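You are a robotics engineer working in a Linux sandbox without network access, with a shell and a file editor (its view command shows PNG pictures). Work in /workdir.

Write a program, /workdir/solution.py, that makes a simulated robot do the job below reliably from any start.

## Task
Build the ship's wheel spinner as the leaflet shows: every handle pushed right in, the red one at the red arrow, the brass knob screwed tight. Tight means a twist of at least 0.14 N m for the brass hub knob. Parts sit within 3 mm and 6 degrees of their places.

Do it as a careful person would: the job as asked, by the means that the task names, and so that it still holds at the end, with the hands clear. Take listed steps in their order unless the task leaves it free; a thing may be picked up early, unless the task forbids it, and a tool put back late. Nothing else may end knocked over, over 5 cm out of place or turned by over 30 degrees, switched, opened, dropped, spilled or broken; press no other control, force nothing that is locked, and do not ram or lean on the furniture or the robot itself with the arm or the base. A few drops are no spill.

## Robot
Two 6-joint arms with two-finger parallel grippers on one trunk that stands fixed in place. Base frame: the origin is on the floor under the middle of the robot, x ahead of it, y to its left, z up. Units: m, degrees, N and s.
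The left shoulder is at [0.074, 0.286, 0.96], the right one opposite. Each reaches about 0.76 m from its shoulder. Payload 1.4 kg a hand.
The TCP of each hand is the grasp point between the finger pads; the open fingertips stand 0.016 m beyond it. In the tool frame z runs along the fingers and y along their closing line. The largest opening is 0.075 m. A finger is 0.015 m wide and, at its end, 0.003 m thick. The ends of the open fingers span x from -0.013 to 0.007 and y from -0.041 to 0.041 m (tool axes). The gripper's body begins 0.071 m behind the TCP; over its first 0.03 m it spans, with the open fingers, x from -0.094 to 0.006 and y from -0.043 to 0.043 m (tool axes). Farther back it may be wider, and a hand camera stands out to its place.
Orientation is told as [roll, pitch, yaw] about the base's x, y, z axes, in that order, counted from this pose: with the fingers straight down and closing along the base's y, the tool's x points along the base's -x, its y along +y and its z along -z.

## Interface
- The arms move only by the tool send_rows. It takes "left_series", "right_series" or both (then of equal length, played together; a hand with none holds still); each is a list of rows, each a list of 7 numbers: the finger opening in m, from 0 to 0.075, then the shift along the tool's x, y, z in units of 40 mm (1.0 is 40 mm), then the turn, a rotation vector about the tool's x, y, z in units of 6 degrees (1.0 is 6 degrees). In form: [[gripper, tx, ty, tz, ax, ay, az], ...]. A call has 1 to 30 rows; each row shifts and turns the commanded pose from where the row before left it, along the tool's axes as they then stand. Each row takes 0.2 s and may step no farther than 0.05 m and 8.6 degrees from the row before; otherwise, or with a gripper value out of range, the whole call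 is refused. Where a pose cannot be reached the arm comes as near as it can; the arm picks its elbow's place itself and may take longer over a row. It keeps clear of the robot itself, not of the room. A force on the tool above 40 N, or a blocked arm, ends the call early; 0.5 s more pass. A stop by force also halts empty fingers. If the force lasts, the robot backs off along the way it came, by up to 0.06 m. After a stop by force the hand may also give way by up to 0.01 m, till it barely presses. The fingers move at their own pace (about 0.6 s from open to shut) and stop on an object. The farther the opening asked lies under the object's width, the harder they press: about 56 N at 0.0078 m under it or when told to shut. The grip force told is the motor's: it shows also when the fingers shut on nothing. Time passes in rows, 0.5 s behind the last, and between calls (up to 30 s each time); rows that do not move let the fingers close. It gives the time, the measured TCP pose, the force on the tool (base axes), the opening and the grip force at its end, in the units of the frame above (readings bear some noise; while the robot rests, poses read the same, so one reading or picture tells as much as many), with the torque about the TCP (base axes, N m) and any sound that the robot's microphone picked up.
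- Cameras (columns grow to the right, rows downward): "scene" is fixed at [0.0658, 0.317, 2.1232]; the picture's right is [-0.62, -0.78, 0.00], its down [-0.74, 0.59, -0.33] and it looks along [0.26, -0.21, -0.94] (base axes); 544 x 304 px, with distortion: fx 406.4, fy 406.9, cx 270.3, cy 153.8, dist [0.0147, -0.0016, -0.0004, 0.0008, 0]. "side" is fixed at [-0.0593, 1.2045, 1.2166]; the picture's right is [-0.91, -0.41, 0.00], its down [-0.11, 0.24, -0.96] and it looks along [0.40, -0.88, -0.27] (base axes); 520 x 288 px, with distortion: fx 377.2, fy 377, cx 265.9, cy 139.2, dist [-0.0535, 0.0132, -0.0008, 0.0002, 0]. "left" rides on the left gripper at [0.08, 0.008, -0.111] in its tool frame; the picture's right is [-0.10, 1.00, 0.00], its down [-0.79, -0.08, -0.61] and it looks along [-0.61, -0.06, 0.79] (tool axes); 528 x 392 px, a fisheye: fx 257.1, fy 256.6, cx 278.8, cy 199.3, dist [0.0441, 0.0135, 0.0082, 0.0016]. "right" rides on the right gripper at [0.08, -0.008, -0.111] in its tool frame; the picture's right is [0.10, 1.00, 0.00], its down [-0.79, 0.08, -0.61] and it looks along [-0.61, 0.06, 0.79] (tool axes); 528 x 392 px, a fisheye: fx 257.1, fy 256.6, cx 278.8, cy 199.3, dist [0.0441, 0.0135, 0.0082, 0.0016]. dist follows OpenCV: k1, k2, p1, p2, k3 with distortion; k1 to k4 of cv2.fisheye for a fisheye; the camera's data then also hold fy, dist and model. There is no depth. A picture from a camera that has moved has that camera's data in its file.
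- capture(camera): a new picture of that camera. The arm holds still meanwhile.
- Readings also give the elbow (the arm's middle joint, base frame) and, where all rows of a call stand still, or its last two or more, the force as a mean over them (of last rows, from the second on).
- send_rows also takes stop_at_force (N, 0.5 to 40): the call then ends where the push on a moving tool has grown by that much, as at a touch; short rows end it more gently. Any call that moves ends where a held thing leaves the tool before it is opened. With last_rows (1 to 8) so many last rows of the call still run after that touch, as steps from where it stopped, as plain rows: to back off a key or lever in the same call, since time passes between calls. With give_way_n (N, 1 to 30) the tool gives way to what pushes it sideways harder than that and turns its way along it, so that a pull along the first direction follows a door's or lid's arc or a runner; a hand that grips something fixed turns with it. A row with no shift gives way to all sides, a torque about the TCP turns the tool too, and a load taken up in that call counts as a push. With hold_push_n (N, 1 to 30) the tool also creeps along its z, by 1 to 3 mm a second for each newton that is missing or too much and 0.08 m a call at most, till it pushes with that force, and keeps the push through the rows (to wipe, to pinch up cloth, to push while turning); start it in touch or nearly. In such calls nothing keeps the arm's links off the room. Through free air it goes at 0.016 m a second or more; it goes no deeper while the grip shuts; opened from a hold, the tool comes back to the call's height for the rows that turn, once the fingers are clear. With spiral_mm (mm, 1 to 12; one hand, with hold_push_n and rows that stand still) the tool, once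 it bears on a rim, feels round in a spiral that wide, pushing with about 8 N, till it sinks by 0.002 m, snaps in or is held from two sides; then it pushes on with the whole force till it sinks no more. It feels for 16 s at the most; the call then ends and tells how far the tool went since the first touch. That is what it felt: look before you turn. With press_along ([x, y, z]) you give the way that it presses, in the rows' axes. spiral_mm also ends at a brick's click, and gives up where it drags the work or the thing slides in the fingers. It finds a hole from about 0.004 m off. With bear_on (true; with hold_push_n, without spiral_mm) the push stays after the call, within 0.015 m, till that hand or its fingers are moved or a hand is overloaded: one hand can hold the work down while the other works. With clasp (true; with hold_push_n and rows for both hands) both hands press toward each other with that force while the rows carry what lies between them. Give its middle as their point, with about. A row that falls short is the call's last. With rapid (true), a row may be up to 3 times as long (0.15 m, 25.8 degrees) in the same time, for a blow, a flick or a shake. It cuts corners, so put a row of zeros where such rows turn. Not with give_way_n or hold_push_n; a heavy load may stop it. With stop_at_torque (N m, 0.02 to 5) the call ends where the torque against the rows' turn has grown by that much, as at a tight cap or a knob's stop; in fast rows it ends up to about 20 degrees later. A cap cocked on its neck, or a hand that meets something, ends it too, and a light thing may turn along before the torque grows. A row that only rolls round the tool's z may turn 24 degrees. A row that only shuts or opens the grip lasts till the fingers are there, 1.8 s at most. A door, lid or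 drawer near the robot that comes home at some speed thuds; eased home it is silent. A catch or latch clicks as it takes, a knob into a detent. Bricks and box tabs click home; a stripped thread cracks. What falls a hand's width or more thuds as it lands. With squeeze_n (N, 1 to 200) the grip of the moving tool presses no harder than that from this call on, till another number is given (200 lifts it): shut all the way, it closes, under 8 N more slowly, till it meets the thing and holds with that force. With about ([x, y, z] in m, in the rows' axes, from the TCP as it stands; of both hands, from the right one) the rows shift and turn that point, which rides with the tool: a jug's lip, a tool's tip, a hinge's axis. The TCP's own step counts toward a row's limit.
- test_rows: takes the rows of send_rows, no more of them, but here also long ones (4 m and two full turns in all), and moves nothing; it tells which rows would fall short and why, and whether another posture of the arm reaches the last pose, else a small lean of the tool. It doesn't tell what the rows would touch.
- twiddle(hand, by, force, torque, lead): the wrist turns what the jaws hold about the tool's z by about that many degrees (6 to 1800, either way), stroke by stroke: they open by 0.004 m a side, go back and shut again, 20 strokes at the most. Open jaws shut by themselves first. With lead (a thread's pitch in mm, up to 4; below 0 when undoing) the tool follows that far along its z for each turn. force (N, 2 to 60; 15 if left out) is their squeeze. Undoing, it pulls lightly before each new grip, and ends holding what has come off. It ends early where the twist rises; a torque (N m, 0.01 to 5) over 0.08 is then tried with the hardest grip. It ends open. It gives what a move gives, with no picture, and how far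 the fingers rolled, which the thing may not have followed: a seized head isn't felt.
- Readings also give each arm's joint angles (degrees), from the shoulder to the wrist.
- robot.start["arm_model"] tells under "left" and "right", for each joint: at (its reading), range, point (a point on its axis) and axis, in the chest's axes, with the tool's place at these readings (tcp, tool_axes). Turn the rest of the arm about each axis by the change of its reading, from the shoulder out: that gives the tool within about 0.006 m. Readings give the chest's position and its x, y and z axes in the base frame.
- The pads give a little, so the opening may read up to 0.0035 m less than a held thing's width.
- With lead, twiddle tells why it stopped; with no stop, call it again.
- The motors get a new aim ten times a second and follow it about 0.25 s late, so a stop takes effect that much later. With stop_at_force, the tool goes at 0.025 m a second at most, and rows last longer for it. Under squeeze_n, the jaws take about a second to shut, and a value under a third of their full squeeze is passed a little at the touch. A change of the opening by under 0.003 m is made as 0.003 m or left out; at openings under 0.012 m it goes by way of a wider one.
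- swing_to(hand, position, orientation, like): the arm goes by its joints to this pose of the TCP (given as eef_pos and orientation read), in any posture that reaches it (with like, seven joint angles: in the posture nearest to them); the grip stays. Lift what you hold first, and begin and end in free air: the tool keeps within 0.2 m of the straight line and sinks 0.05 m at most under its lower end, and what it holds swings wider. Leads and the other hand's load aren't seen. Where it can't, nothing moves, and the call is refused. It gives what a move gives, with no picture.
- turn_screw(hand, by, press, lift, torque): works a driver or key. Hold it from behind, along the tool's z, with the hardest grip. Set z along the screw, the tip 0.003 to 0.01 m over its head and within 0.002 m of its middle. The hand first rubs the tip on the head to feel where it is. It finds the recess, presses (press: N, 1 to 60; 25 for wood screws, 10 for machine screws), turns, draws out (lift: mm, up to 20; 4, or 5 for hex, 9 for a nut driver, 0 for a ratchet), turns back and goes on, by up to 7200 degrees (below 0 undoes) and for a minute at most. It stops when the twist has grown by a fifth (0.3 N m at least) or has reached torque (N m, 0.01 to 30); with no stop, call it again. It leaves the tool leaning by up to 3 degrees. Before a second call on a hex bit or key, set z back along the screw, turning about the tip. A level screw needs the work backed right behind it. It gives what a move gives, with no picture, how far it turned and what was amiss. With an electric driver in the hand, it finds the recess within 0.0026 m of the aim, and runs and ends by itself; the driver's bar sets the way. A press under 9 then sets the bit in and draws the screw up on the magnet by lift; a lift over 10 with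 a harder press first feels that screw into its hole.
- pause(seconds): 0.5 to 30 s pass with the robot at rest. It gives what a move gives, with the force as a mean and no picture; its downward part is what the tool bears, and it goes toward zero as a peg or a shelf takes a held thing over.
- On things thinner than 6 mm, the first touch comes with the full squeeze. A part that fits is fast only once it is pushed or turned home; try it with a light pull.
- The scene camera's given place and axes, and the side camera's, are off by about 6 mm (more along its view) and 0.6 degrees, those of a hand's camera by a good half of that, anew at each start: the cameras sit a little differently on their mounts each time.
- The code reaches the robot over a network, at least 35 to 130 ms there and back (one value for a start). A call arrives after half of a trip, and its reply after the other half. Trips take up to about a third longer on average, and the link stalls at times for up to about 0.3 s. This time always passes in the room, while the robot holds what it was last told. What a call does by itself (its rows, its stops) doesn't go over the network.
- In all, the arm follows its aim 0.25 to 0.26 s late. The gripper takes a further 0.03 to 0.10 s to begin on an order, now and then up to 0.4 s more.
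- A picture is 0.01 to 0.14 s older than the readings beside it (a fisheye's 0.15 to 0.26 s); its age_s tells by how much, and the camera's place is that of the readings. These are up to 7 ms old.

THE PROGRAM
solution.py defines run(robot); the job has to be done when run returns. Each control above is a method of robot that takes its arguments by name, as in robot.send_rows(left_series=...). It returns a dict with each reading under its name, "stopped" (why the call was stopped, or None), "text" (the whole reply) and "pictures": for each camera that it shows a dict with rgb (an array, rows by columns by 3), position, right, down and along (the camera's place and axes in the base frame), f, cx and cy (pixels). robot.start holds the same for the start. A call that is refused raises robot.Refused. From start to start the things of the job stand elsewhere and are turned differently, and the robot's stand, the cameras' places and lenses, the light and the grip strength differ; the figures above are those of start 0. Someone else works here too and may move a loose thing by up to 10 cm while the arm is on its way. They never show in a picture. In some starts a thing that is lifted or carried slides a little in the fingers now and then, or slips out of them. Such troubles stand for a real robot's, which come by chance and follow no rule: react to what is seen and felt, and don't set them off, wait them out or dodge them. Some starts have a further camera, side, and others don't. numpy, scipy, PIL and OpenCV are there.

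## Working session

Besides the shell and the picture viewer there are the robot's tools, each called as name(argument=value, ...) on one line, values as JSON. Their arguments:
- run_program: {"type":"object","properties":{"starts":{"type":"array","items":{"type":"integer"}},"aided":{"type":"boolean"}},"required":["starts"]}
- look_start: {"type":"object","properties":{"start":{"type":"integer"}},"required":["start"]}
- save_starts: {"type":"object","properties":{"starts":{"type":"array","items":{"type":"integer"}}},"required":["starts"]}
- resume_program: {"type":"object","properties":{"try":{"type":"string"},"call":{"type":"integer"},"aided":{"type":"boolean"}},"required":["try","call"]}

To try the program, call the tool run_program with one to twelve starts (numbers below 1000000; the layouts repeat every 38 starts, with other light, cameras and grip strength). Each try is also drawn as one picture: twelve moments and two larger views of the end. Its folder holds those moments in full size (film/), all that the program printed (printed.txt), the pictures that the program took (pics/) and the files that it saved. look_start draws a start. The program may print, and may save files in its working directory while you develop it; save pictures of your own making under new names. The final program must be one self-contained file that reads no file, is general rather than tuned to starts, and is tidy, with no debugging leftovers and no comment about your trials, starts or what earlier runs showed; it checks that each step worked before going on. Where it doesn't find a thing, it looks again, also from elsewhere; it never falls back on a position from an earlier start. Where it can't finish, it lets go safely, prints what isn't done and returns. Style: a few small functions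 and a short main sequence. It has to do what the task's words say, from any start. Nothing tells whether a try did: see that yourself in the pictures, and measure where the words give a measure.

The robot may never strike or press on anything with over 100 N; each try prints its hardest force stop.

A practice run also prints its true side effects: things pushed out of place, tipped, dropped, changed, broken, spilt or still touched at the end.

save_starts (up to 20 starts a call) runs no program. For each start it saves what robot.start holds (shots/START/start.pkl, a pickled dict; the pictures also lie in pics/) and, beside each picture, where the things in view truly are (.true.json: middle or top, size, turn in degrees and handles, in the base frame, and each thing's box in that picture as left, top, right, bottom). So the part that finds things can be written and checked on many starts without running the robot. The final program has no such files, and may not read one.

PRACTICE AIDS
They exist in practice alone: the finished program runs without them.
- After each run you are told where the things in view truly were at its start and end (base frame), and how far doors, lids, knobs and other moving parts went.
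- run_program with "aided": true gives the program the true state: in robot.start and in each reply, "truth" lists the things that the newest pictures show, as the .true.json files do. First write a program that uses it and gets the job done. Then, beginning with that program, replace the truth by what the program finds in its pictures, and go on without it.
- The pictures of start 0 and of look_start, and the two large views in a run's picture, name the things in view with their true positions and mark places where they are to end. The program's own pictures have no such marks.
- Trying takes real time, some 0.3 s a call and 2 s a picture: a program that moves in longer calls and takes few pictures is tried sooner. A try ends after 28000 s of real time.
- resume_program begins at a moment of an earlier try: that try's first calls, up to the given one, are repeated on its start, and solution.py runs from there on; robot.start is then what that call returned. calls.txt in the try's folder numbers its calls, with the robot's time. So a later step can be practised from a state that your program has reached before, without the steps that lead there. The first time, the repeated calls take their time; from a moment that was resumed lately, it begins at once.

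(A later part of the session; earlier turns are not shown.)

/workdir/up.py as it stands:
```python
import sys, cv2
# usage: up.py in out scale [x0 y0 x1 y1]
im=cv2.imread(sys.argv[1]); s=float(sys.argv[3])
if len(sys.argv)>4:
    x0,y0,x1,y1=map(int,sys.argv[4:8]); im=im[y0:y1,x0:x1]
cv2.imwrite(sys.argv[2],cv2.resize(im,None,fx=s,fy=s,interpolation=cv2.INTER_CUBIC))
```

```bash
cd /workdir; python3 - <<'E'
import cv2, numpy as np
ims=[cv2.resize(cv2.imread(f'shots/{s}/pics/000_scene.png'),(544,304)) for s in range(12)]
cv2.imwrite('v/a.png',np.vstack([np.hstack(ims[i*3:i*3+3]) for i in range(4)]))
import pickle
for s in range(38):
    d=pickle.load(open(f'shots/{s}/start.pkl','rb'))
    P=d['pictures']
    print(s,list(P),P['scene']['position'],P['scene']['rgb'].shape,P['scene']['f'],P['left']['rgb'].shape,P['left']['f'],d['left_eef_pos'],d['right_eef_pos'],d['chest position'])
E
```

```text
0 ['scene', 'right', 'left', 'side'] [0.0658 0.317  2.1232] (304, 544, 3) 406.4 (392, 528, 3) 257.1 [0.269, 0.0558, 0.9911] [0.2826, -0.178, 1.0273] [-0.0001, -0.0001, 0.96]
1 ['scene', 'right', 'left', 'side'] [0.1203 0.2519 1.9522] (304, 544, 3) 311.4 (392, 528, 3) 257.1 [0.2841, 0.1749, 1.026] [0.271, -0.4504, 0.99] [0.0, 0.0, 0.9599]
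2 ['scene', 'right', 'left', 'side'] [-0.0441  0.3117  2.2267] (304, 544, 3) 406.4 (392, 528, 3) 257.1 [0.272, 0.0367, 0.9924] [0.224, -0.5012, 0.9924] [0.0002, -0.0002, 0.9601]
3 ['scene', 'right', 'left', 'side'] [0.3527 0.1973 1.8787] (304, 544, 3) 270.7 (392, 528, 3) 257.1 [0.2662, 0.065, 0.9922] [0.3284, -0.261, 1.021] [-0.0, -0.0001, 0.9601]
4 ['scene', 'right', 'left', 'side'] [0.1253 0.1766 1.8377] (304, 544, 3) 406.4 (392, 528, 3) 257.1 [0.2631, 0.0719, 0.9921] [0.2858, -0.1722, 1.0324] [-0.0001, -0.0001, 0.9601]
5 ['scene', 'right', 'left', 'side'] [0.6653 0.3121 1.8173] (304, 544, 3) 359.8 (392, 528, 3) 257.1 [0.2599, 0.0848, 0.9913] [0.293, -0.16, 0.9916] [0.0, 0.0002, 0.9601]
6 ['scene', 'right', 'left', 'side'] [ 0.2425 -0.0477  1.8631] (304, 544, 3) 406.4 (392, 528, 3) 257.1 [0.263, 0.073, 0.9926] [0.2206, -0.5, 0.9911] [-0.0001, 0.0001, 0.9601]
7 ['scene', 'right', 'left', 'side'] [0.1811 0.2929 1.8863] (304, 544, 3) 346.8 (392, 528, 3) 257.1 [0.3045, 0.1364, 0.9914] [0.2496, -0.4749, 0.991] [0.0001, -0.0, 0.9598]
8 ['scene', 'right', 'left', 'side'] [0.1583 0.3897 1.837 ] (304, 544, 3) 330.3 (392, 528, 3) 257.1 [0.3308, 0.2174, 0.9922] [0.311, -0.1237, 0.9924] [-0.0001, 0.0, 0.9602]
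9 ['scene', 'right', 'left', 'side'] [0.0154 0.4009 2.2367] (304, 544, 3) 404.8 (392, 528, 3) 257.1 [0.3139, 0.1128, 0.9925] [0.2579, -0.4658, 0.9913] [-0.0001, 0.0001, 0.96]
10 ['scene', 'right', 'left', 'side'] [0.1953 0.2105 1.9454] (304, 544, 3) 371.2 (392, 528, 3) 257.1 [0.3142, 0.1147, 0.9917] [0.2668, -0.4512, 0.9898] [-0.0001, -0.0, 0.9598]
11 ['scene', 'right', 'left', 'side'] [0.1817 0.1853 1.7889] (304, 544, 3) 406.4 (392, 528, 3) 257.1 [0.3121, 0.117, 0.9916] [0.3062, -0.1319, 0.9918] [0.0, 0.0002, 0.96]
12 ['scene', 'right', 'left', 'side'] [ 0.6833 -0.0352  2.2143] (304, 544, 3) 406.4 (392, 528, 3) 257.1 [0.268, 0.0564, 1.0219] [0.309, -0.2451, 0.9922] [-0.0, -0.0, 0.96]
13 ['scene', 'right', 'left', 'side'] [0.1751 0.3323 1.8898] (304, 544, 3) 321.7 (392, 528, 3) 257.1 [0.3145, 0.1161, 0.9923] [0.2366, -0.4867, 0.9921] [0.0001, 0.0, 0.9599]
14 ['scene', 'right', 'left', 'side'] [ 0.4689 -0.1396  1.9288] (304, 544, 3) 338.2 (392, 528, 3) 257.1 [0.2622, 0.0801, 0.992] [0.2463, -0.4776, 0.993] [-0.0, -0.0, 0.9599]
15 ['scene', 'right', 'left', 'side'] [0.4774 0.1351 1.842 ] (304, 544, 3) 274.3 (392, 528, 3) 257.1 [0.2705, 0.0468, 0.9913] [0.2897, -0.2686, 0.9914] [-0.0, -0.0, 0.96]
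16 ['scene', 'right', 'left', 'side'] [0.057  0.2194 1.8148] (304, 544, 3) 406.4 (392, 528, 3) 257.1 [0.3154, 0.1086, 0.9928] [0.2815, -0.1788, 1.0133] [0.0001, 0.0001, 0.96]
17 ['scene', 'right', 'left', 'side'] [-0.064   0.3125  2.1395] (304, 544, 3) 406.4 (392, 528, 3) 257.1 [0.2691, 0.0554, 1.0196] [0.3301, -0.2165, 0.9913] [0.0003, 0.0001, 0.9598]
18 ['scene', 'right', 'left', 'side'] [0.1196 0.2098 1.9553] (304, 544, 3) 406.4 (392, 528, 3) 257.1 [0.2993, 0.1475, 1.0262] [0.2605, -0.463, 0.9904] [0.0, 0.0001, 0.9601]
19 ['scene', 'right', 'left', 'side'] [ 0.496  -0.0797  1.9536] (304, 544, 3) 365.2 (392, 528, 3) 257.1 [0.3109, 0.1226, 0.9916] [0.2495, -0.4754, 0.9902] [0.0001, -0.0001, 0.9599]
20 ['scene', 'right', 'left', 'side'] [0.0172 0.3311 2.2276] (304, 544, 3) 406.4 (392, 528, 3) 257.1 [0.3098, 0.1232, 0.9924] [0.2692, -0.4488, 0.99] [-0.0001, 0.0001, 0.96]
21 ['scene', 'right', 'left', 'side'] [0.1904 0.205  1.8457] (304, 544, 3) 304.1 (392, 528, 3) 257.1 [0.2637, 0.0705, 0.9925] [0.305, -0.2502, 0.9922] [-0.0, 0.0001, 0.96]
22 ['scene', 'right', 'left', 'side'] [ 0.5218 -0.0555  1.7957] (304, 544, 3) 406.4 (392, 528, 3) 257.1 [0.2739, 0.0134, 0.9923] [0.2764, -0.2821, 0.9919] [0.0001, 0.0001, 0.96]
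23 ['scene', 'right', 'left', 'side'] [0.5801 0.2793 1.8417] (304, 544, 3) 333.9 (392, 528, 3) 257.1 [0.2723, 0.0329, 0.9922] [0.336, -0.208, 0.9921] [-0.0001, 0.0001, 0.96]
24 ['scene', 'right', 'left', 'side'] [0.1445 0.3018 1.9095] (304, 544, 3) 283.5 (392, 528, 3) 257.1 [0.3119, 0.1178, 0.9924] [0.2578, -0.4616, 1.0176] [0.0001, -0.0001, 0.9602]
25 ['scene', 'right', 'left', 'side'] [ 0.5234 -0.0372  1.8384] (304, 544, 3) 406.4 (392, 528, 3) 257.1 [0.2733, 0.0064, 0.9925] [0.2673, -0.2914, 0.9922] [0.0001, -0.0, 0.96]
26 ['scene', 'right', 'left', 'side'] [-0.0071  0.1962  2.1571] (304, 544, 3) 406.4 (392, 528, 3) 257.1 [0.2715, 0.0227, 0.9919] [0.2931, -0.3286, 0.9911] [-0.0001, -0.0001, 0.9599]
27 ['scene', 'right', 'left', 'side'] [0.2024 0.1981 1.7963] (304, 544, 3) 355.9 (392, 528, 3) 257.1 [0.2615, 0.0827, 0.991] [0.2799, -0.1816, 1.0272] [-0.0001, -0.0, 0.9599]
28 ['scene', 'right', 'left', 'side'] [0.2713 0.2363 1.9342] (304, 544, 3) 330.6 (392, 528, 3) 257.1 [0.315, 0.1094, 0.9923] [0.2445, -0.4794, 0.9924] [0.0, 0.0001, 0.96]
29 ['scene', 'right', 'left', 'side'] [0.1363 0.1616 1.9343] (304, 544, 3) 406.4 (392, 528, 3) 257.1 [0.263, 0.0774, 0.9922] [0.2382, -0.4853, 0.9921] [0.0002, 0.0001, 0.9598]
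30 ['scene', 'right', 'left', 'side'] [0.3077 0.2744 1.9581] (304, 544, 3) 302.0 (392, 528, 3) 257.1 [0.3118, 0.1188, 0.9923] [0.243, -0.4823, 0.992] [0.0, -0.0, 0.96]
31 ['scene', 'right', 'left', 'side'] [0.1082 0.2089 1.9005] (304, 544, 3) 344.1 (392, 528, 3) 257.1 [0.2536, 0.1054, 1.0224] [0.2429, -0.4827, 0.9916] [0.0, -0.0, 0.9599]
32 ['scene', 'right', 'left', 'side'] [0.1143 0.1667 1.9572] (304, 544, 3) 375.3 (392, 528, 3) 257.1 [0.3066, 0.1349, 0.9921] [0.254, -0.47, 0.992] [-0.0, 0.0001, 0.96]
33 ['scene', 'right', 'left', 'side'] [0.4748 0.3156 1.8475] (304, 544, 3) 251.6 (392, 528, 3) 257.1 [0.2881, 0.1685, 0.9924] [0.3038, -0.1389, 0.9922] [-0.0001, 0.0001, 0.9601]
34 ['scene', 'right', 'left', 'side'] [0.191  0.0123 1.9301] (304, 544, 3) 406.4 (392, 528, 3) 257.1 [0.2668, 0.064, 0.9923] [0.2246, -0.4976, 0.991] [0.0002, -0.0001, 0.96]
35 ['scene', 'right', 'left', 'side'] [0.0956 0.3299 1.9015] (304, 544, 3) 342.2 (392, 528, 3) 257.1 [0.295, 0.1561, 0.9914] [0.2629, -0.4561, 0.9894] [0.0, 0.0, 0.9602]
36 ['scene', 'right', 'left', 'side'] [ 0.1981 -0.0749  1.9152] (304, 544, 3) 393.1 (392, 528, 3) 257.1 [0.255, 0.0984, 1.0272] [0.2479, -0.4758, 0.9913] [-0.0002, -0.0, 0.96]
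37 ['scene', 'right', 'left', 'side'] [0.0171 0.2161 2.1695] (304, 544, 3) 406.4 (392, 528, 3) 257.1 [0.2696, 0.0449, 0.9916] [0.3187, -0.2329, 0.9912] [0.0, -0.0001, 0.9599]
```

View /workdir/v/a.png

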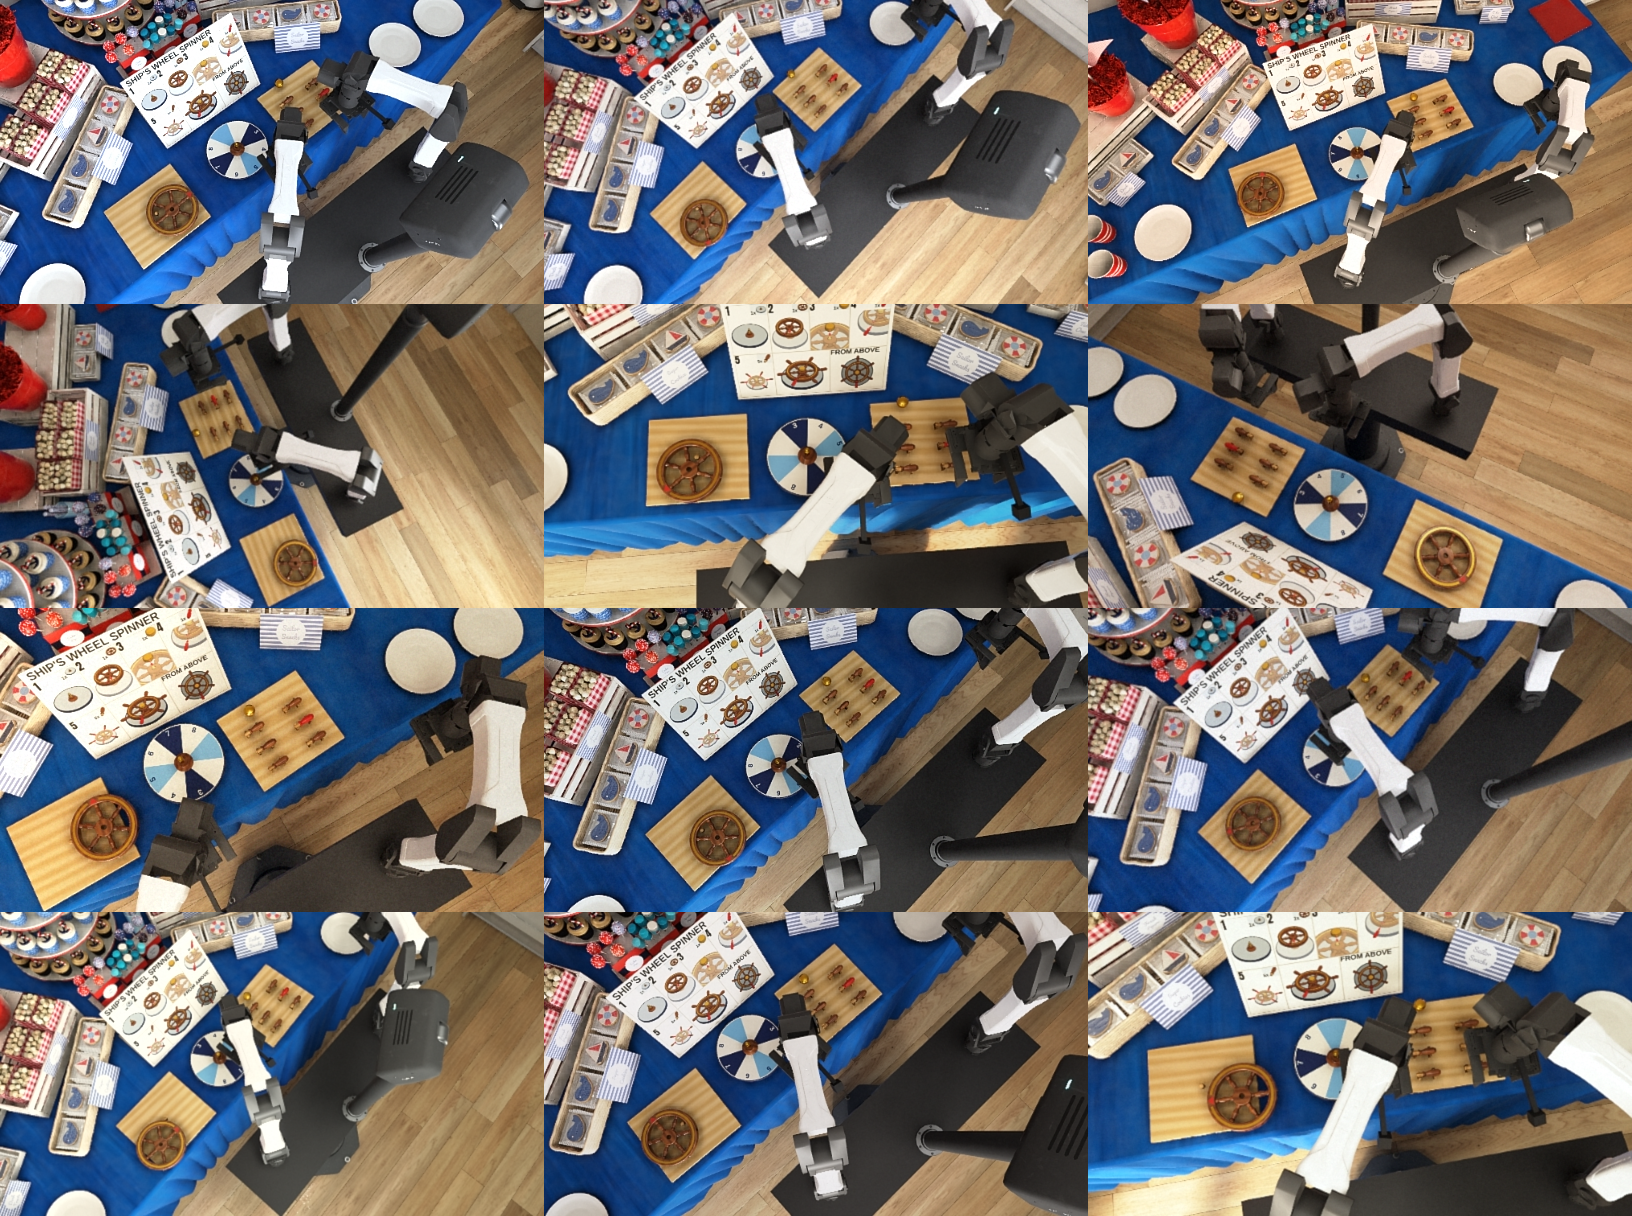

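View /workdir/runs/003_start3/pics/000_scene.png

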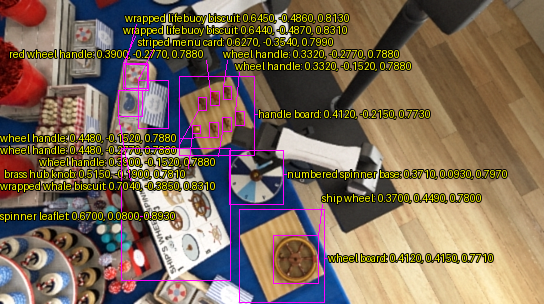

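```bash
cd /workdir; python3 up.py shots/4/pics/000_scene.png v/a.png 6 160 0 370 110; python3 up.py shots/6/pics/000_scene.png v/b.png 5 0 0 360 280; python3 up.py shots/3/pics/000_right.png v/c.png 3
```

```text
(no output)
```

View /workdir/v/b.png

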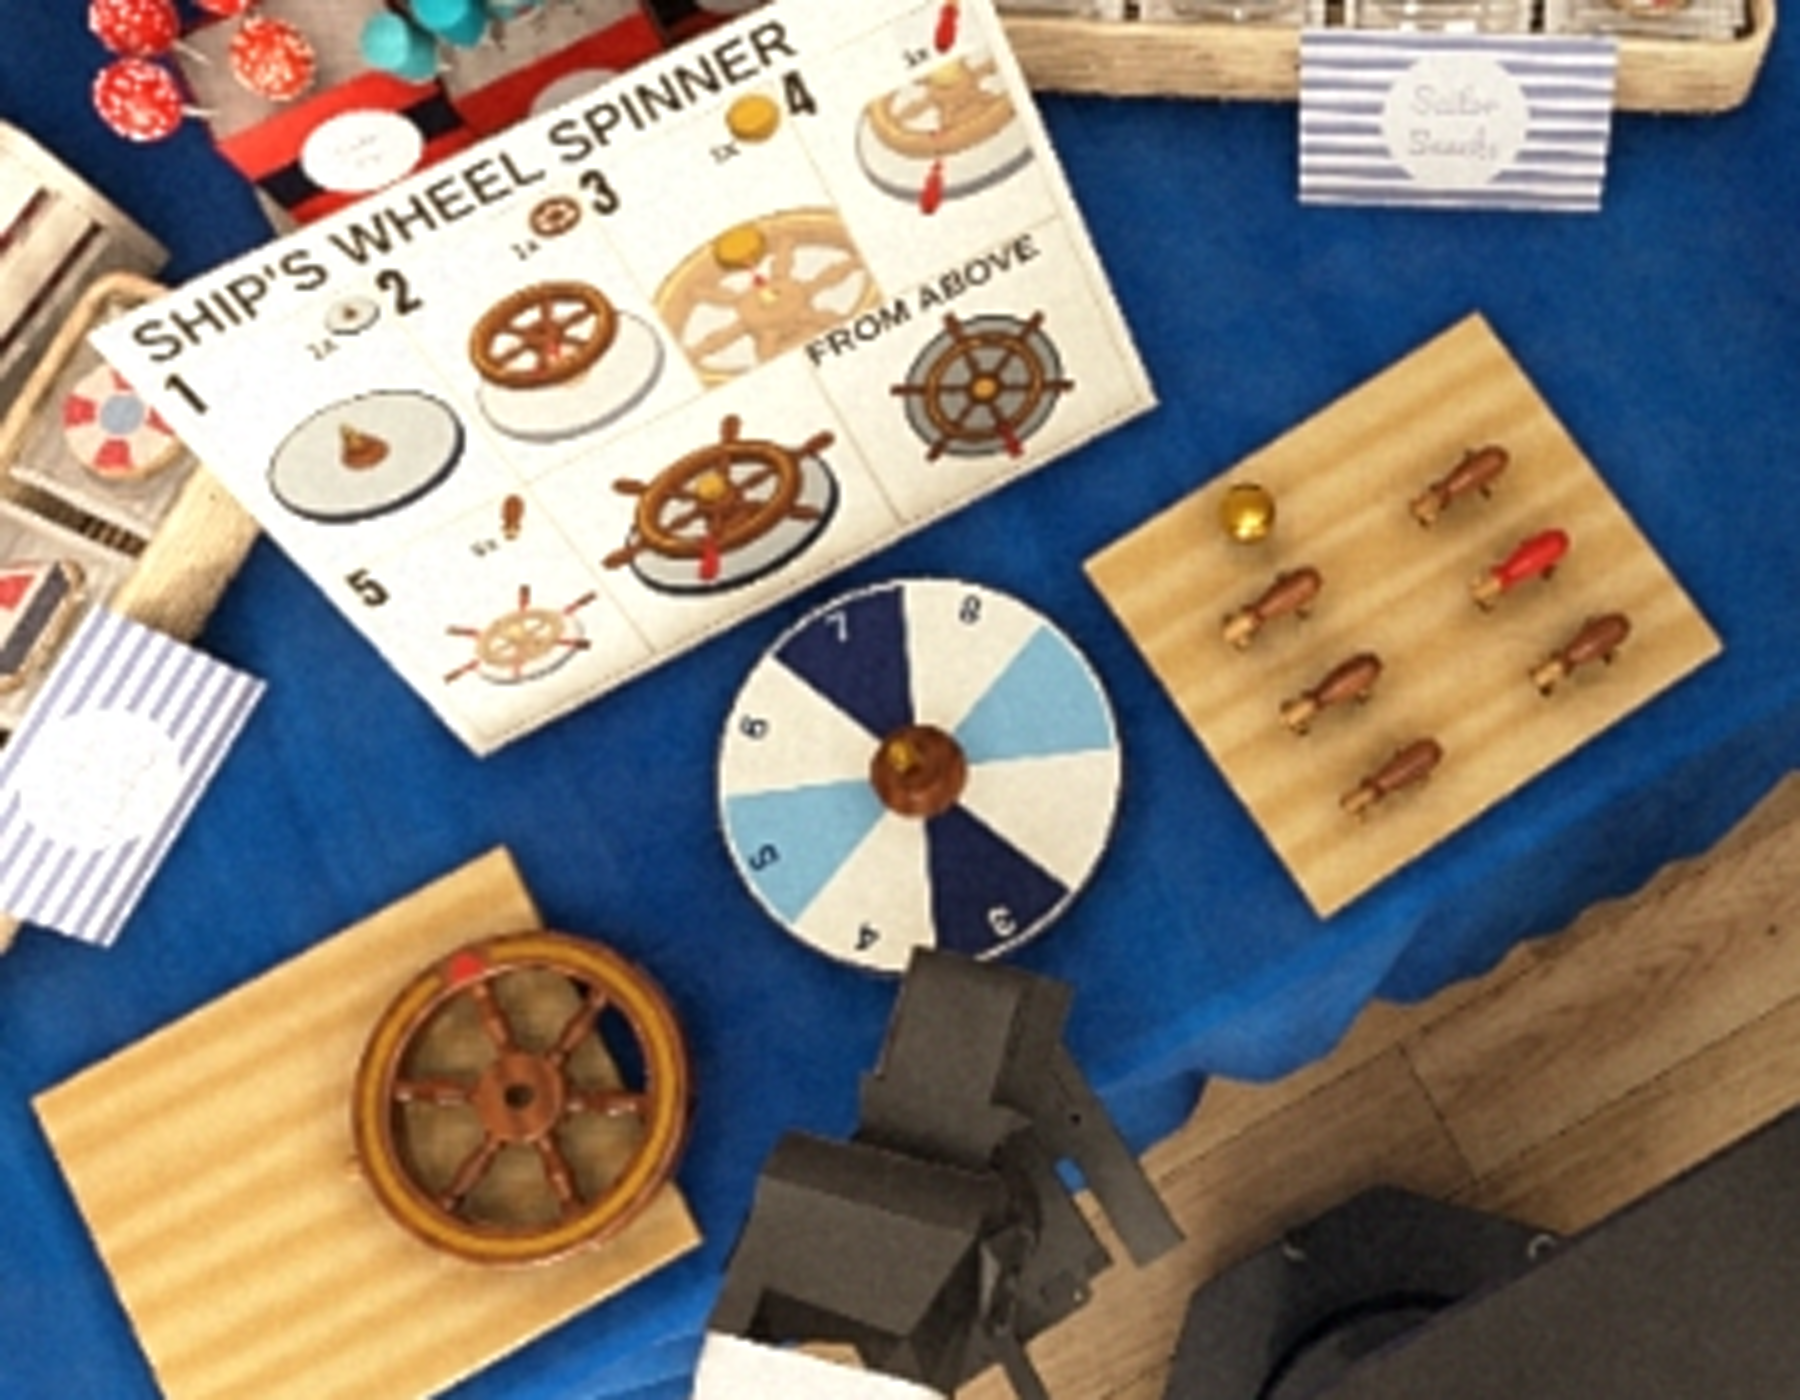

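View /workdir/v/c.png

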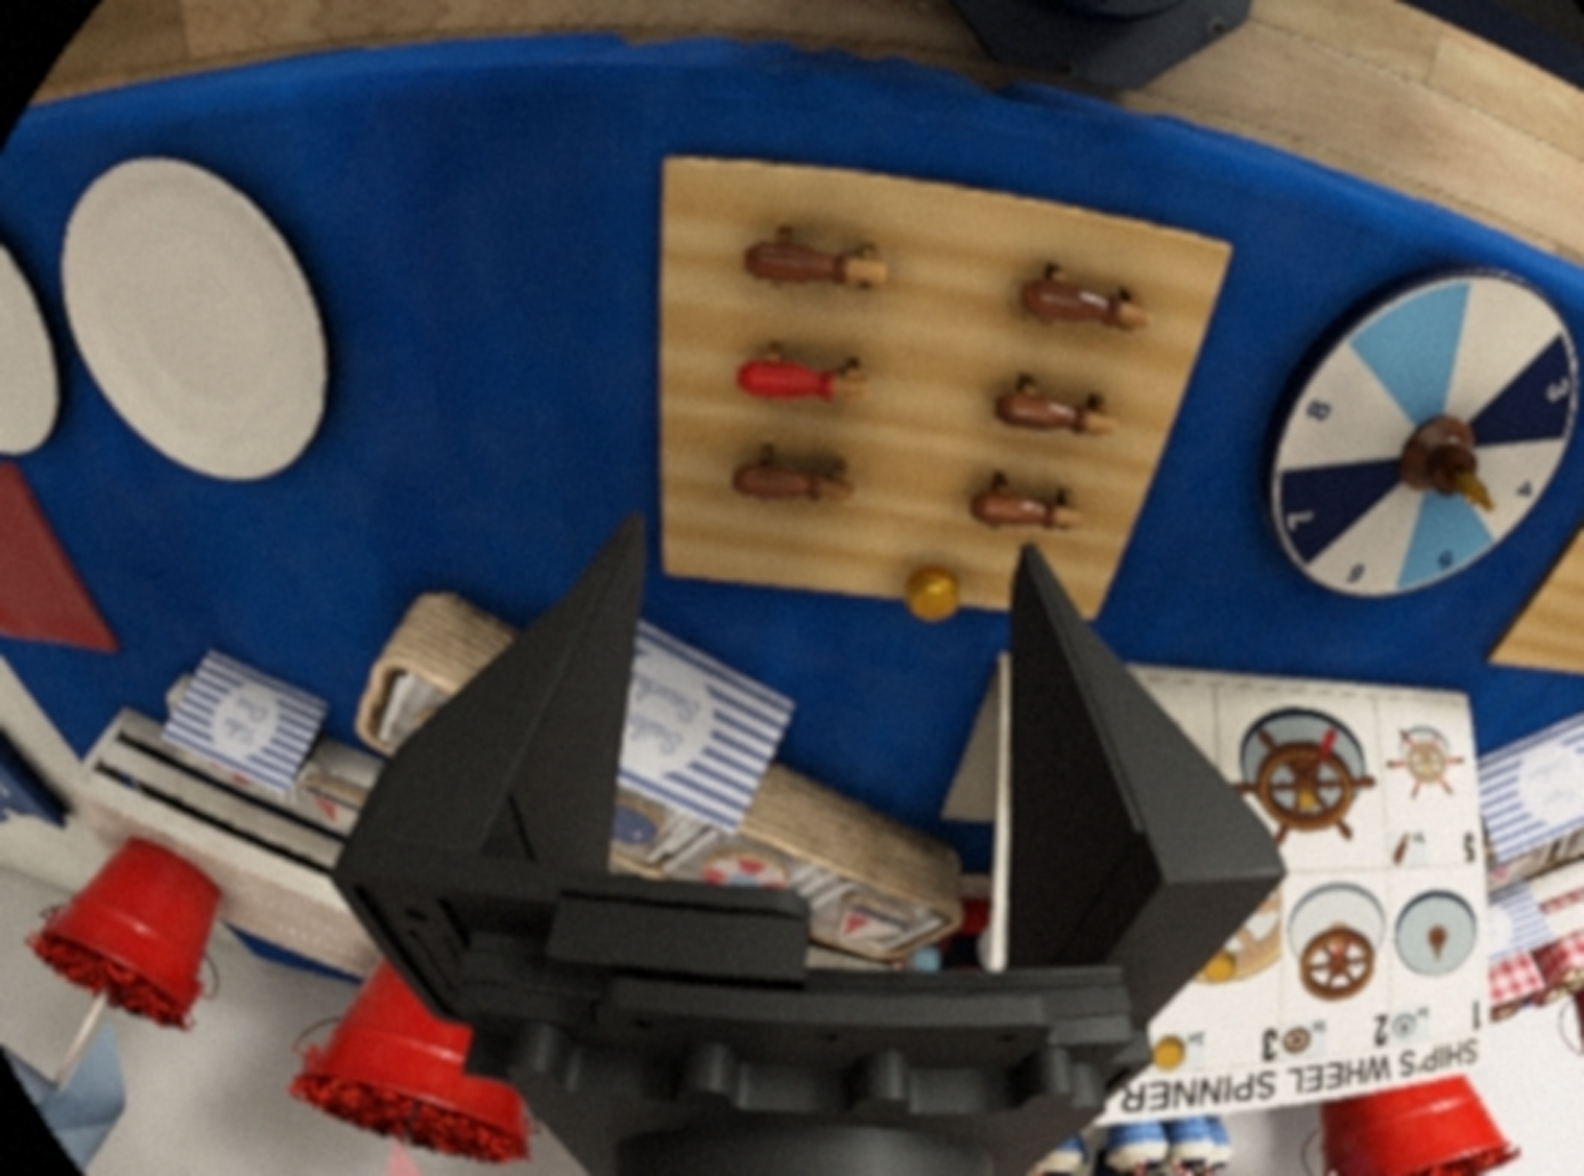

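```bash
cd /workdir; cat > solution.py <<'E'
import numpy as np, pickle, time
from scipy.spatial.transform import Rotation as Rot
R0=np.diag([-1.,1,-1])
def rot(rpy): return Rot.from_euler('xyz',rpy,degrees=True).as_matrix()@R0
def rpy(R): return Rot.from_matrix(R@R0).as_euler('xyz',degrees=True)
def show(tag,r,h):
    print(tag,r['time_s'],r['stopped'],r[h+'_eef_pos'],r[h+'_orientation'],r[h+'_wrist_force'],r[h+'_torque'],r[h+'_joint angles'],list(r.get('pictures',{})))
def run(robot):
    print([a for a in dir(robot) if not a.startswith('_')])
    T={t['name']:t for t in robot.start['truth']} if isinstance(robot.start['truth'],list) else None
    print(robot.start['truth'])
    z=[.075,0,0,0,0,0,0]
    r=robot.send_rows(right_series=[z]); print(r['text']); print(r.keys())
    for i in range(2):
        r=robot.send_rows(right_series=[z]); show('zero',r,'right')
    for i in range(5):
        r=robot.send_rows(right_series=[[.075,-.025,0,0,0,0,0]]); show('1mm',r,'right')
    for i in range(5):
        r=robot.send_rows(right_series=[[.075,.025,0,0,0,0,0]]); show('-1mm',r,'right')
    r=robot.send_rows(right_series=[[.075,-1,0,0,0,0,0]]*3); show('120mm',r,'right')
    r=robot.pause(seconds=1); show('pause',r,'right'); print(r['text'])
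    r=robot.send_rows(right_series=[z]); show('zero',r,'right')
    r=robot.test_rows(right_series=[[.075,-5,0,0,0,0,0]]); print(r)
    def go(h,p,o,cams):
        try:
            r=robot.swing_to(hand=h,position=list(p),orientation=list(o)); show(f'swing {p} {o}',r,h)
        except robot.Refused as e:
            print('refused',p,o,e); return
        r=robot.pause(seconds=.5); show('  pause',r,h)
        for c in cams:
            r=robot.capture(camera=c)
    go('right',[.49,-.277,.86],[30,0,0],['right'])
    go('right',[.45,-.277,.82],[0,-10,0],['right'])
    go('right',[.49,-.277,.83],[0,-30,82],['right'])
    go('right',[.49,-.2,.90],[0,-30,82],['right'])
    go('right',[.56,-.181,.83],[0,-40,0],['right'])
    go('right',[.45,-.2,.90],[0,-30,40],[])
    go('right',[.47,.04,.84],[0,-45,45],['right'])
    go('right',[.35,-.3,.95],[0,0,0],[])
    go('left',[.48,.1,.98],[0,-50,0],['left'])
    go('left',[.44,.1,.88],[0,0,0],['left'])
    go('left',[.44,.397,.9],[0,0,0],['left'])
    go('left',[.44,.397,.82],[0,0,0],['left'])
    go('left',[.40,.397,.81],[0,-35,0],['left','scene'])
E
```

```text
(no output)
```

run_program(starts=[0], aided=true)

```text
start 0: the program ran to its end; ended at 42 s after 53 calls; force stops 0; side effects: wheel rim is still touched; picture: runs/004_start0/film.png
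truly, at the start (base frame, m): numbered spinner base middle [0.515, 0.097, 0.797], turned -84.0 degrees; ship wheel middle [0.475, 0.397, 0.78], turned -86.0 degrees; wheel handle middle [0.432, -0.152, 0.788], turned 172.0 degrees; wheel handle middle [0.432, -0.277, 0.788], turned 172.0 degrees; wheel handle middle [0.49, -0.152, 0.788], turned 172.0 degrees; red wheel handle middle [0.49, -0.277, 0.788], turned 172.0 degrees; wheel handle middle [0.548, -0.152, 0.788], turned 172.0 degrees; wheel handle middle [0.548, -0.277, 0.788], turned 172.0 degrees; brass hub knob middle [0.625, -0.181, 0.781], turned -116.0 degrees; handle board middle [0.512, -0.215, 0.773], turned -90.0 degrees
truly, at the end (base frame, m): numbered spinner base middle [0.515, 0.097, 0.797], turned -84.0 degrees; ship wheel middle [0.467, 0.396, 0.78], turned -91.0 degrees; wheel handle middle [0.432, -0.152, 0.788], turned 172.0 degrees; wheel handle middle [0.432, -0.277, 0.788], turned 172.0 degrees; wheel handle middle [0.49, -0.152, 0.788], turned 172.0 degrees; red wheel handle middle [0.49, -0.277, 0.788], turned 172.0 degrees; wheel handle middle [0.548, -0.152, 0.788], turned 172.0 degrees; wheel handle middle [0.548, -0.277, 0.788], turned 172.0 degrees; brass hub knob middle [0.625, -0.181, 0.781], turned -116.0 degrees; wheel board middle [0.499, 0.446, 0.771], turned -89.0 degrees; handle board middle [0.512, -0.215, 0.773], turned -90.0 degrees; striped menu card middle [0.744, 0.456, 0.802], turned -55.0 degrees; wrapped whale biscuit middle [0.698, 0.647, 0.813], turned -54.0 degrees; wrapped whale biscuit middle [0.7, 0.647, 0.795], turned -56.0 degrees; wrapped lifebuoy biscuit middle [0.7, 0.648, 0.777], turned -57.0 degrees; wrapped lifebuoy biscuit middle [0.766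, 0.55, 0.813], turned -55.0 degrees
] [0.0, 0.08, 0.07] [15.6, 36.8, 0.0, 97.0, 7.3, 99.8, 12.0] []
  pause 26.0 None [0.5595, -0.1805, 0.8313] [0.1, -39.9, 0.2] [0.4, 0.8, 1.2] [0.02, 0.05, 0.03] [15.6, 36.8, 0.0, 97.0, 7.3, 99.7, 12.0] []
swing [0.45, -0.2, 0.9] [0, -30, 40] 27.1 None [0.4513, -0.2001, 0.8998] [-0.2, -30.0, 39.6] [5.4, 1.5, -0.4] [0.0, -0.09, -0.04] [11.4, 15.6, 0.0, 107.3, 30.0, 76.5, -24.9] []
  pause 28.2 None [0.4514, -0.2004, 0.8997] [-0.3, -30.0, 39.8] [4.0, 0.0, -0.2] [0.0, -0.02, 0.0] [11.3, 15.6, 0.0, 107.3, 30.0, 76.5, -25.1] []
refused [0.47, 0.04, 0.84] [0, -45, 45] it found no way there; nothing moved
swing [0.35, -0.3, 0.95] [0, 0, 0] 29.3 None [0.3498, -0.2999, 0.9487] [0.2, 0.0, 0.5] [3.7, -0.4, -1.3] [0.06, -0.03, 0.04] [0.0, 13.8, 0.0, 96.2, 70.0, 89.8, -0.5] []
  pause 30.4 None [0.35, -0.3, 0.9491] [0.2, 0.0, 0.3] [-1.1, -0.2, -0.7] [-0.01, -0.04, 0.06] [-0.1, 13.8, 0.0, 96.0, 70.1, 89.8, -0.3] []
swing [0.48, 0.1, 0.98] [0, -50, 0] 31.5 None [0.4793, 0.0994, 0.9788] [-0.3, -49.7, 0.1] [4.6, -3.5, 1.5] [-0.01, 0.07, -0.02] [31.9, 12.6, 0.0, 101.6, 20.7, 113.5, 21.9] []
  pause 32.6 None [0.4793, 0.0994, 0.9787] [-0.3, -49.7, 0.1] [4.1, -3.5, 1.4] [0.0, 0.06, -0.01] [31.9, 12.6, 0.0, 101.6, 20.7, 113.5, 22.0] []
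swing [0.44, 0.1, 0.88] [0, 0, 0] 33.9 None [0.441, 0.1002, 0.8812] [0.0, -0.5, -0.4] [-7.6, 3.4, -2.0] [0.07, -0.05, -0.04] [25.3, 47.9, 0.0, 59.2, 72.4, 90.2, 24.9] []
  pause 35.0 None [0.4411, 0.1003, 0.8812] [0.1, -0.5, -0.4] [-7.1, 3.2, -1.3] [0.06, -0.05, -0.02] [25.3, 47.9, 0.0, 59.2, 72.4, 90.3, 24.9] []
swing [0.44, 0.397, 0.9] [0, 0, 0] 36.3 None [0.4404, 0.3977, 0.8991] [0.3, 0.0, 0.0] [5.3, 1.1, -0.6] [0.07, -0.01, 0.04] [-12.9, 38.5, 0.0, 71.4, 70.0, 90.3, -12.9] []
  pause 37.4 None [0.4393, 0.3981, 0.8988] [0.3, 0.1, 0.1] [6.5, 1.3, -0.6] [0.08, 0.01, 0.02] [-12.9, 38.4, 0.0, 71.7, 70.0, 90.3, -12.9] []
swing [0.44, 0.397, 0.82] [0, 0, 0] 38.4 None [0.4399, 0.3981, 0.8215] [0.4, -0.2, 0.0] [-1.4, -0.2, 2.5] [0.05, 0.06, 0.04] [-12.9, 42.7, 0.0, 82.5, 54.5, 90.3, -12.9] []
  pause 39.5 None [0.4398, 0.3982, 0.8205] [0.4, 0.0, 0.0] [-2.9, -0.2, 0.4] [0.08, 0.03, -0.04] [-12.9, 43.0, 0.0, 82.2, 54.7, 90.3, -12.9] []
swing [0.4, 0.397, 0.81] [0, -35, 0] 41.0 None [0.4127, 0.4024, 0.8171] [1.6, -38.1, -0.4] [6.5, 1.5, -1.7] [-0.02, -0.07, 0.2] [-19.0, 13.7, 0.0, 136.3, -6.9, 79.7, -15.4] []
  pause 42.1 None [0.4123, 0.4022, 0.8169] [1.5, -38.0, -0.4] [4.7, 1.5, -0.6] [0.02, -0.02, 0.11] [-19.0, 13.7, 0.0, 136.4, -6.8, 79.7, -15.4] []
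```

```bash
cd /workdir; ls runs/004_start0 runs/004_start0/pics; cut -c1-400 runs/004_start0/printed.txt | head -90; head -5 runs/004_start0/calls.txt
```

```text
runs/004_start0:
calls.txt
film
film.png
pics
printed.txt
solution.py

runs/004_start0/pics:
000_left.json
000_left.png
000_right.json
000_right.png
000_scene.json
000_scene.png
000_side.json
000_side.png
023_right.json
023_right.png
026_right.json
026_right.png
029_right.json
029_right.png
033_right.json
033_right.png
036_right.json
036_right.png
045_left.json
045_left.png
049_left.json
049_left.png
052_left.json
052_left.png
056_left.json
056_left.png
059_left.json
059_left.png
060_scene.json
060_scene.png
['Refused', 'start']
[{'name': 'numbered spinner base', 'centre': [0.515, 0.097, 0.797], 'size': [0.224, 0.224, 0.075], 'yaw': -84.0, 'tilt': 0, 'foot_top_z': [0.76, 0.835]}, {'name': 'ship wheel', 'centre': [0.475, 0.397, 0.78], 'size': [0.172, 0.172, 0.022], 'yaw': -86.0, 'tilt': 0, 'foot_top_z': [0.769, 0.791]}, {'name': 'wheel handle', 'centre': [0.432, -0.152, 0.788], 'size': [0.018, 0.018, 0.062], 'yaw': 172.0, 
time_s: 1.3
left_eef_pos: [0.269, 0.0558, 0.9911]
left_orientation: [-0.1, -0.5, -0.2]
left_wrist_force: [-0.9, -0.1, 0.2]
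left_mean force: [-0.45, -0.04, 0.06]
left_torque: [-0.01, -0.03, 0.0]
left_gripper_width: 0.075
left_gripper_force: 0.1
left_joint angles: [44.2, 17.3, 0.0, 81.9, 80.3, 90.3, 43.9]
left_elbow: [0.1311, 0.231, 1.2121]
right_eef_pos: [0.2827, -0.178, 1.0273]
right_orientation: [0.4, -0.1, 0.2]
right_wrist_force: [-0.6, 0.0, -1.4]
right_mean force: [-0.97, -0.03, -0.42]
right_torque: [0.01, -0.01, 0.0]
right_gripper_width: 0.075
right_gripper_force: 0.0
right_joint angles: [24.4, 5.2, 0.0, 88.3, 86.2, 89.7, 24.2]
right_elbow: [0.1, -0.282, 1.2229]
right joints allow a turn about the tool's z of: [90.0, -150.0]
chest position: [-0.0001, -0.0001, 0.96]
chest axes: [[1.0, 0.0, 0.0], [0.0, 1.0, 0.0], [0.0, 0.0, 1.0]]
dict_keys(['stopped', 'text', 'time_s', 'left_eef_pos', 'left_orientation', 'left_wrist_force', 'left_mean force', 'left_torque', 'left_gripper_width', 'left_gripper_force', 'left_joint angles', 'left_elbow', 'right_eef_pos', 'right_orientation', 'right_wrist_force', 'right_mean force', 'right_torque', 'right_gripper_width', 'right_gripper_force', 'right_joint angles', 'right_elbow', "right joints
zero 2.1 None [0.2827, -0.178, 1.0273] [0.4, -0.1, 0.2] [-0.5, 0.0, -1.1] [0.0, 0.0, 0.01] [24.4, 5.2, 0.0, 88.3, 86.2, 89.7, 24.2] []
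zero 2.9 None [0.2827, -0.178, 1.0273] [0.4, -0.1, 0.2] [-1.2, -0.2, -0.5] [0.0, -0.01, -0.02] [24.4, 5.2, 0.0, 88.3, 86.2, 89.7, 24.2] []
1mm 3.7 None [0.2834, -0.1777, 1.0273] [0.4, -0.2, 0.2] [-1.4, 0.2, -0.9] [0.02, 0.04, -0.01] [24.4, 5.4, 0.0, 88.1, 86.2, 89.7, 24.2] []
1mm 4.5 None [0.2849, -0.1777, 1.0273] [0.4, -0.2, 0.1] [-3.3, -0.9, -2.0] [-0.01, 0.01, -0.01] [24.3, 5.6, 0.0, 87.9, 86.2, 89.7, 24.2] []
1mm 5.2 None [0.2849, -0.1776, 1.0273] [0.4, -0.2, 0.1] [-3.5, -0.7, -2.1] [-0.03, -0.01, -0.03] [24.3, 5.6, 0.0, 87.8, 86.2, 89.7, 24.2] []
1mm 6.0 None [0.2864, -0.1773, 1.0273] [0.4, -0.2, 0.0] [-3.4, -0.6, -2.6] [0.02, 0.01, -0.04] [24.2, 5.9, 0.0, 87.5, 86.2, 89.7, 24.2] []
1mm 6.8 None [0.2879, -0.1775, 1.0282] [0.5, -0.3, 0.0] [-4.0, -0.7, -3.3] [-0.01, -0.02, -0.04] [24.1, 6.1, 0.0, 87.1, 86.3, 89.7, 24.1] []
-1mm 7.6 None [0.2868, -0.1775, 1.0274] [0.4, -0.2, 0.1] [2.2, 0.6, 2.7] [-0.03, 0.02, -0.04] [24.2, 6.0, 0.0, 87.4, 86.2, 89.7, 24.1] []
-1mm 8.4 None [0.2867, -0.1776, 1.0274] [0.4, -0.1, 0.1] [1.9, 0.7, 1.6] [0.02, 0.01, -0.01] [24.2, 6.0, 0.0, 87.4, 86.2, 89.7, 24.1] []
-1mm 9.2 None [0.2866, -0.1777, 1.0275] [0.4, -0.1, 0.1] [2.2, 1.7, 0.8] [0.0, -0.01, 0.0] [24.2, 6.0, 0.0, 87.4, 86.3, 89.7, 24.1] []
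-1mm 10.0 None [0.2841, -0.1779, 1.0271] [0.4, 0.0, 0.2] [3.8, 0.4, 1.1] [0.03, 0.0, -0.03] [24.3, 5.6, 0.0, 88.0, 86.3, 89.7, 24.1] []
-1mm 10.8 None [0.2833, -0.1777, 1.027] [0.3, 0.0, 0.3] [3.5, 1.3, 1.8] [0.02, 0.03, 0.03] [24.5, 5.5, 0.0, 88.1, 86.3, 89.7, 24.1] []
120mm 11.8 None [0.3357, -0.178, 1.026] [0.5, -0.6, -0.1] [-6.2, -1.6, -4.3] [-0.03, -0.12, -0.06] [20.7, 15.9, 0.0, 75.7, 87.6, 89.7, 20.8] []
pause 13.3 None [0.336, -0.1779, 1.026] [0.5, -0.6, -0.1] [-4.0, -1.3, -3.0] [0.01, -0.1, -0.02] [20.7, 15.9, 0.0, 75.7, 87.6, 89.7, 20.8] []
time_s: 13.3
left_eef_pos: [0.2691, 0.0558, 0.9911]
left_orientation: [-0.1, -0.5, -0.2]
left_wrist_force: [-1.0, 1.5, 0.1]
left_mean force: [-0.34, 0.45, -0.33]
left_torque: [0.02, 0.01, -0.01]
left_gripper_width: 0.075
left_gripper_force: 0.0
left_joint angles: [44.2, 17.3, 0.0, 81.9, 80.3, 90.3, 43.9]
left_elbow: [0.1311, 0.231, 1.2121]
right_eef_pos: [0.336, -0.1779, 1.026]
right_orientation: [0.5, -0.6, -0.1]
right_wrist_force: [-4.0, -1.3, -3.0]
right_mean force: [-4.48, -1.46, -2.85]
right_torque: [0.01, -0.1, -0.02]
right_gripper_width: 0.075
right_gripper_force: 0.1
right_joint angles: [20.7, 15.9, 0.0, 75.7, 87.6, 89.7, 20.8]
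right_elbow: [0.1459, -0.2671, 1.2141]
chest position: [-0.0001, -0.0001, 0.96]
chest axes: [[1.0, 0.0, 0.0], [0.0, 1.0, 0.0], [0.0, 0.0, 1.0]]
zero 14.1 None [0.336, -0.1779, 1.026] [0.5, -0.6, -0.1] [-4.6, -1.0, -2.5] [0.0, -0.06, -0.05] [20.7, 15.9, 0.0, 75.7, 87.6, 89.7, 20.8] []
{'stopped': None, 'text': 'right hand would fall short: row 1 (row 1: joint 4 at its end (1 is at the shoulder); short by 0.19 m and 0.0 degrees; no clear posture reaches the last pose from here; it does with the tool turned by [21.0, -21.0, 0.0] degrees about the base axes)', 'right hand would fall short': 'row 1 (row 1: joint 4 at its end (1 is at the shoulder); short by 0.19 m and 0.0 degrees; 
swing [0.49, -0.277, 0.86] [30, 0, 0] 15.4 None [0.4908, -0.2766, 0.8603] [29.7, -0.1, 0.0] [-9.9, 2.7, -0.8] [-0.05, 0.0, 0.0] [-7.1, 54.1, 0.0, 57.9, 72.0, 60.5, -8.2] []
  pause 16.5 None [0.491, -0.2772, 0.8607] [29.7, -0.1, -0.1] [-7.8, 1.6, -0.7] [-0.02, -0.05, -0.03] [-7.2, 54.1, 0.0, 57.9, 72.0, 60.5, -8.1] []
swing [0.45, -0.277, 0.82] [0, -10, 0] 17.9 None [0.4497, -0.2761, 0.8194] [0.4, -9.9, 0.2] [3.9, 0.5, -2.4] [0.07, 0.0, -0.02] [3.3, 34.1, 0.0, 96.8, 39.2, 90.2, 3.0] []
  pause 18.9 None [0.4496, -0.2761, 0.8193] [0.4, -9.9, 0.2] [3.9, -0.4, -1.0] [0.05, 0.0, 0.02] [3.2, 34.1, 0.0, 96.8, 39.2, 90.1, 3.0] []
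swing [0.49, -0.277, 0.83] [0, -30, 82] 20.3 None [0.4908, -0.2778, 0.83] [-0.2, -29.6, 81.9] [-6.7, 1.1, 0.4] [-0.06, 0.02, -0.04] [-2.9, 39.1, 0.0, 86.7, 51.0, 60.5, -83.9] []
  pause 21.4 None [0.491, -0.2779, 0.8301] [-0.2, -29.6, 82.0] [-5.6, -0.4, 0.6] [-0.04, -0.03, -0.02] [-2.9, 39.2, 0.0, 86.5, 51.2, 60.5, -84.0] []
swing [0.49, -0.2, 0.9] [0, -30, 82] 22.4 None [0.4903, -0.1994, 0.8982] [0.1, -30.1, 82.2] [0.9, 0.2, -3.4] [0.05, -0.12, 0.1] [7.5, 34.2, 0.0, 79.0, 58.3, 61.0, -72.6] []
  pause 23.5 None [0.4901, -0.1988, 0.8982] [0.1, -30.1, 82.4] [0.9, -0.8, -1.4] [0.03, -0.06, 0.0] [7.5, 34.2, 0.0, 78.9, 58.4, 61.0, -72.6] []
swing [0.56, -0.181, 0.83] [0, -40, 0] 24.9 None [0.5596, -0.1805, 0.8314] [0.1, -39.9, 0.1] [0.1, -0.1, 2.6] [0.0, 0.08, 0.07] [15.6, 36.8, 0.0, 97.0, 7.3, 99.8, 12.0] []
  pause 26.0 None [0.5595, -0.1805, 0.8313] [0.1, -39.9, 0.2] [0.4, 0.8, 1.2] [0.02, 0.05, 0.03] [15.6, 36.8, 0.0, 97.0, 7.3, 99.7, 12.0] []
swing [0.45, -0.2, 0.9] [0, -30, 40] 27.1 None [0.4513, -0.2001, 0.8998] [-0.2, -30.0, 39.6] [5.4, 1.5, -0.4] [0.0, -0.09, -0.04] [11.4, 15.6, 0.0, 107.3, 30.0, 76.5, -24.9] []
  pause 28.2 None [0.4514, -0.2004, 0.8997] [-0.3, -30.0, 39.8] [4.0, 0.0, -0.2] [0.0, -0.02, 0.0] [11.3, 15.6, 0.0, 107.3, 30.0, 76.5, -25.1] []
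refused [0.47, 0.04, 0.84] [0, -45, 45] it found no way there; nothing moved
swing [0.35, -0.3, 0.95] [0, 0, 0] 29.3 None [0.3498, -0.2999, 0.9487] [0.2, 0.0, 0.5] [3.7, -0.4, -1.3] [0.06, -0.03, 0.04] [0.0, 13.8, 0.0, 96.2, 70.0, 89.8, -0.5] []
  pause 30.4 None [0.35, -0.3, 0.9491] [0.2, 0.0, 0.3] [-1.1, -0.2, -0.7] [-0.01, -0.04, 0.06] [-0.1, 13.8, 0.0, 96.0, 70.1, 89.8, -0.3] []
swing [0.48, 0.1, 0.98] [0, -50, 0] 31.5 None [0.4793, 0.0994, 0.9788] [-0.3, -49.7, 0.1] [4.6, -3.5, 1.5] [-0.01, 0.07, -0.02] [31.9, 12.6, 0.0, 101.6, 20.7, 113.5, 21.9] []
  pause 32.6 None [0.4793, 0.0994, 0.9787] [-0.3, -49.7, 0.1] [4.1, -3.5, 1.4] [0.0, 0.06, -0.01] [31.9, 12.6, 0.0, 101.6, 20.7, 113.5, 22.0] []
swing [0.44, 0.1, 0.88] [0, 0, 0] 33.9 None [0.441, 0.1002, 0.8812] [0.0, -0.5, -0.4] [-7.6, 3.4, -2.0] [0.07, -0.05, -0.04] [25.3, 47.9, 0.0, 59.2, 72.4, 90.2, 24.9] []
  pause 35.0 None [0.4411, 0.1003, 0.8812] [0.1, -0.5, -0.4] [-7.1, 3.2, -1.3] [0.06, -0.05, -0.02] [25.3, 47.9, 0.0, 59.2, 72.4, 90.3, 24.9] []
swing [0.44, 0.397, 0.9] [0, 0, 0] 36.3 None [0.4404, 0.3977, 0.8991] [0.3, 0.0, 0.0] [5.3, 1.1, -0.6] [0.07, -0.01, 0.04] [-12.9, 38.5, 0.0, 71.4, 70.0, 90.3, -12.9] []
  pause 37.4 None [0.4393, 0.3981, 0.8988] [0.3, 0.1, 0.1] [6.5, 1.3, -0.6] [0.08, 0.01, 0.02] [-12.9, 38.4, 0.0, 71.7, 70.0, 90.3, -12.9] []
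swing [0.44, 0.397, 0.82] [0, 0, 0] 38.4 None [0.4399, 0.3981, 0.8215] [0.4, -0.2, 0.0] [-1.4, -0.2, 2.5] [0.05, 0.06, 0.04] [-12.9, 42.7, 0.0, 82.5, 54.5, 90.3, -12.9] []
  pause 39.5 None [0.4398, 0.3982, 0.8205] [0.4, 0.0, 0.0] [-2.9, -0.2, 0.4] [0.08, 0.03, -0.04] [-12.9, 43.0, 0.0, 82.2, 54.7, 90.3, -12.9] []
swing [0.4, 0.397, 0.81] [0, -35, 0] 41.0 None [0.4127, 0.4024, 0.8171] [1.6, -38.1, -0.4] [6.5, 1.5, -1.7] [-0.02, -0.07, 0.2] [-19.0, 13.7, 0.0, 136.3, -6.9, 79.7, -15.4] []
  pause 42.1 None [0.4123, 0.4022, 0.8169] [1.5, -38.0, -0.4] [4.7, 1.5, -0.6] [0.02, -0.02, 0.11] [-19.0, 13.7, 0.0, 136.4, -6.8, 79.7, -15.4] []
1 1.3 s send_rows
2 2.1 s send_rows
3 2.9 s send_rows
4 3.7 s send_rows
5 4.5 s send_rows
```

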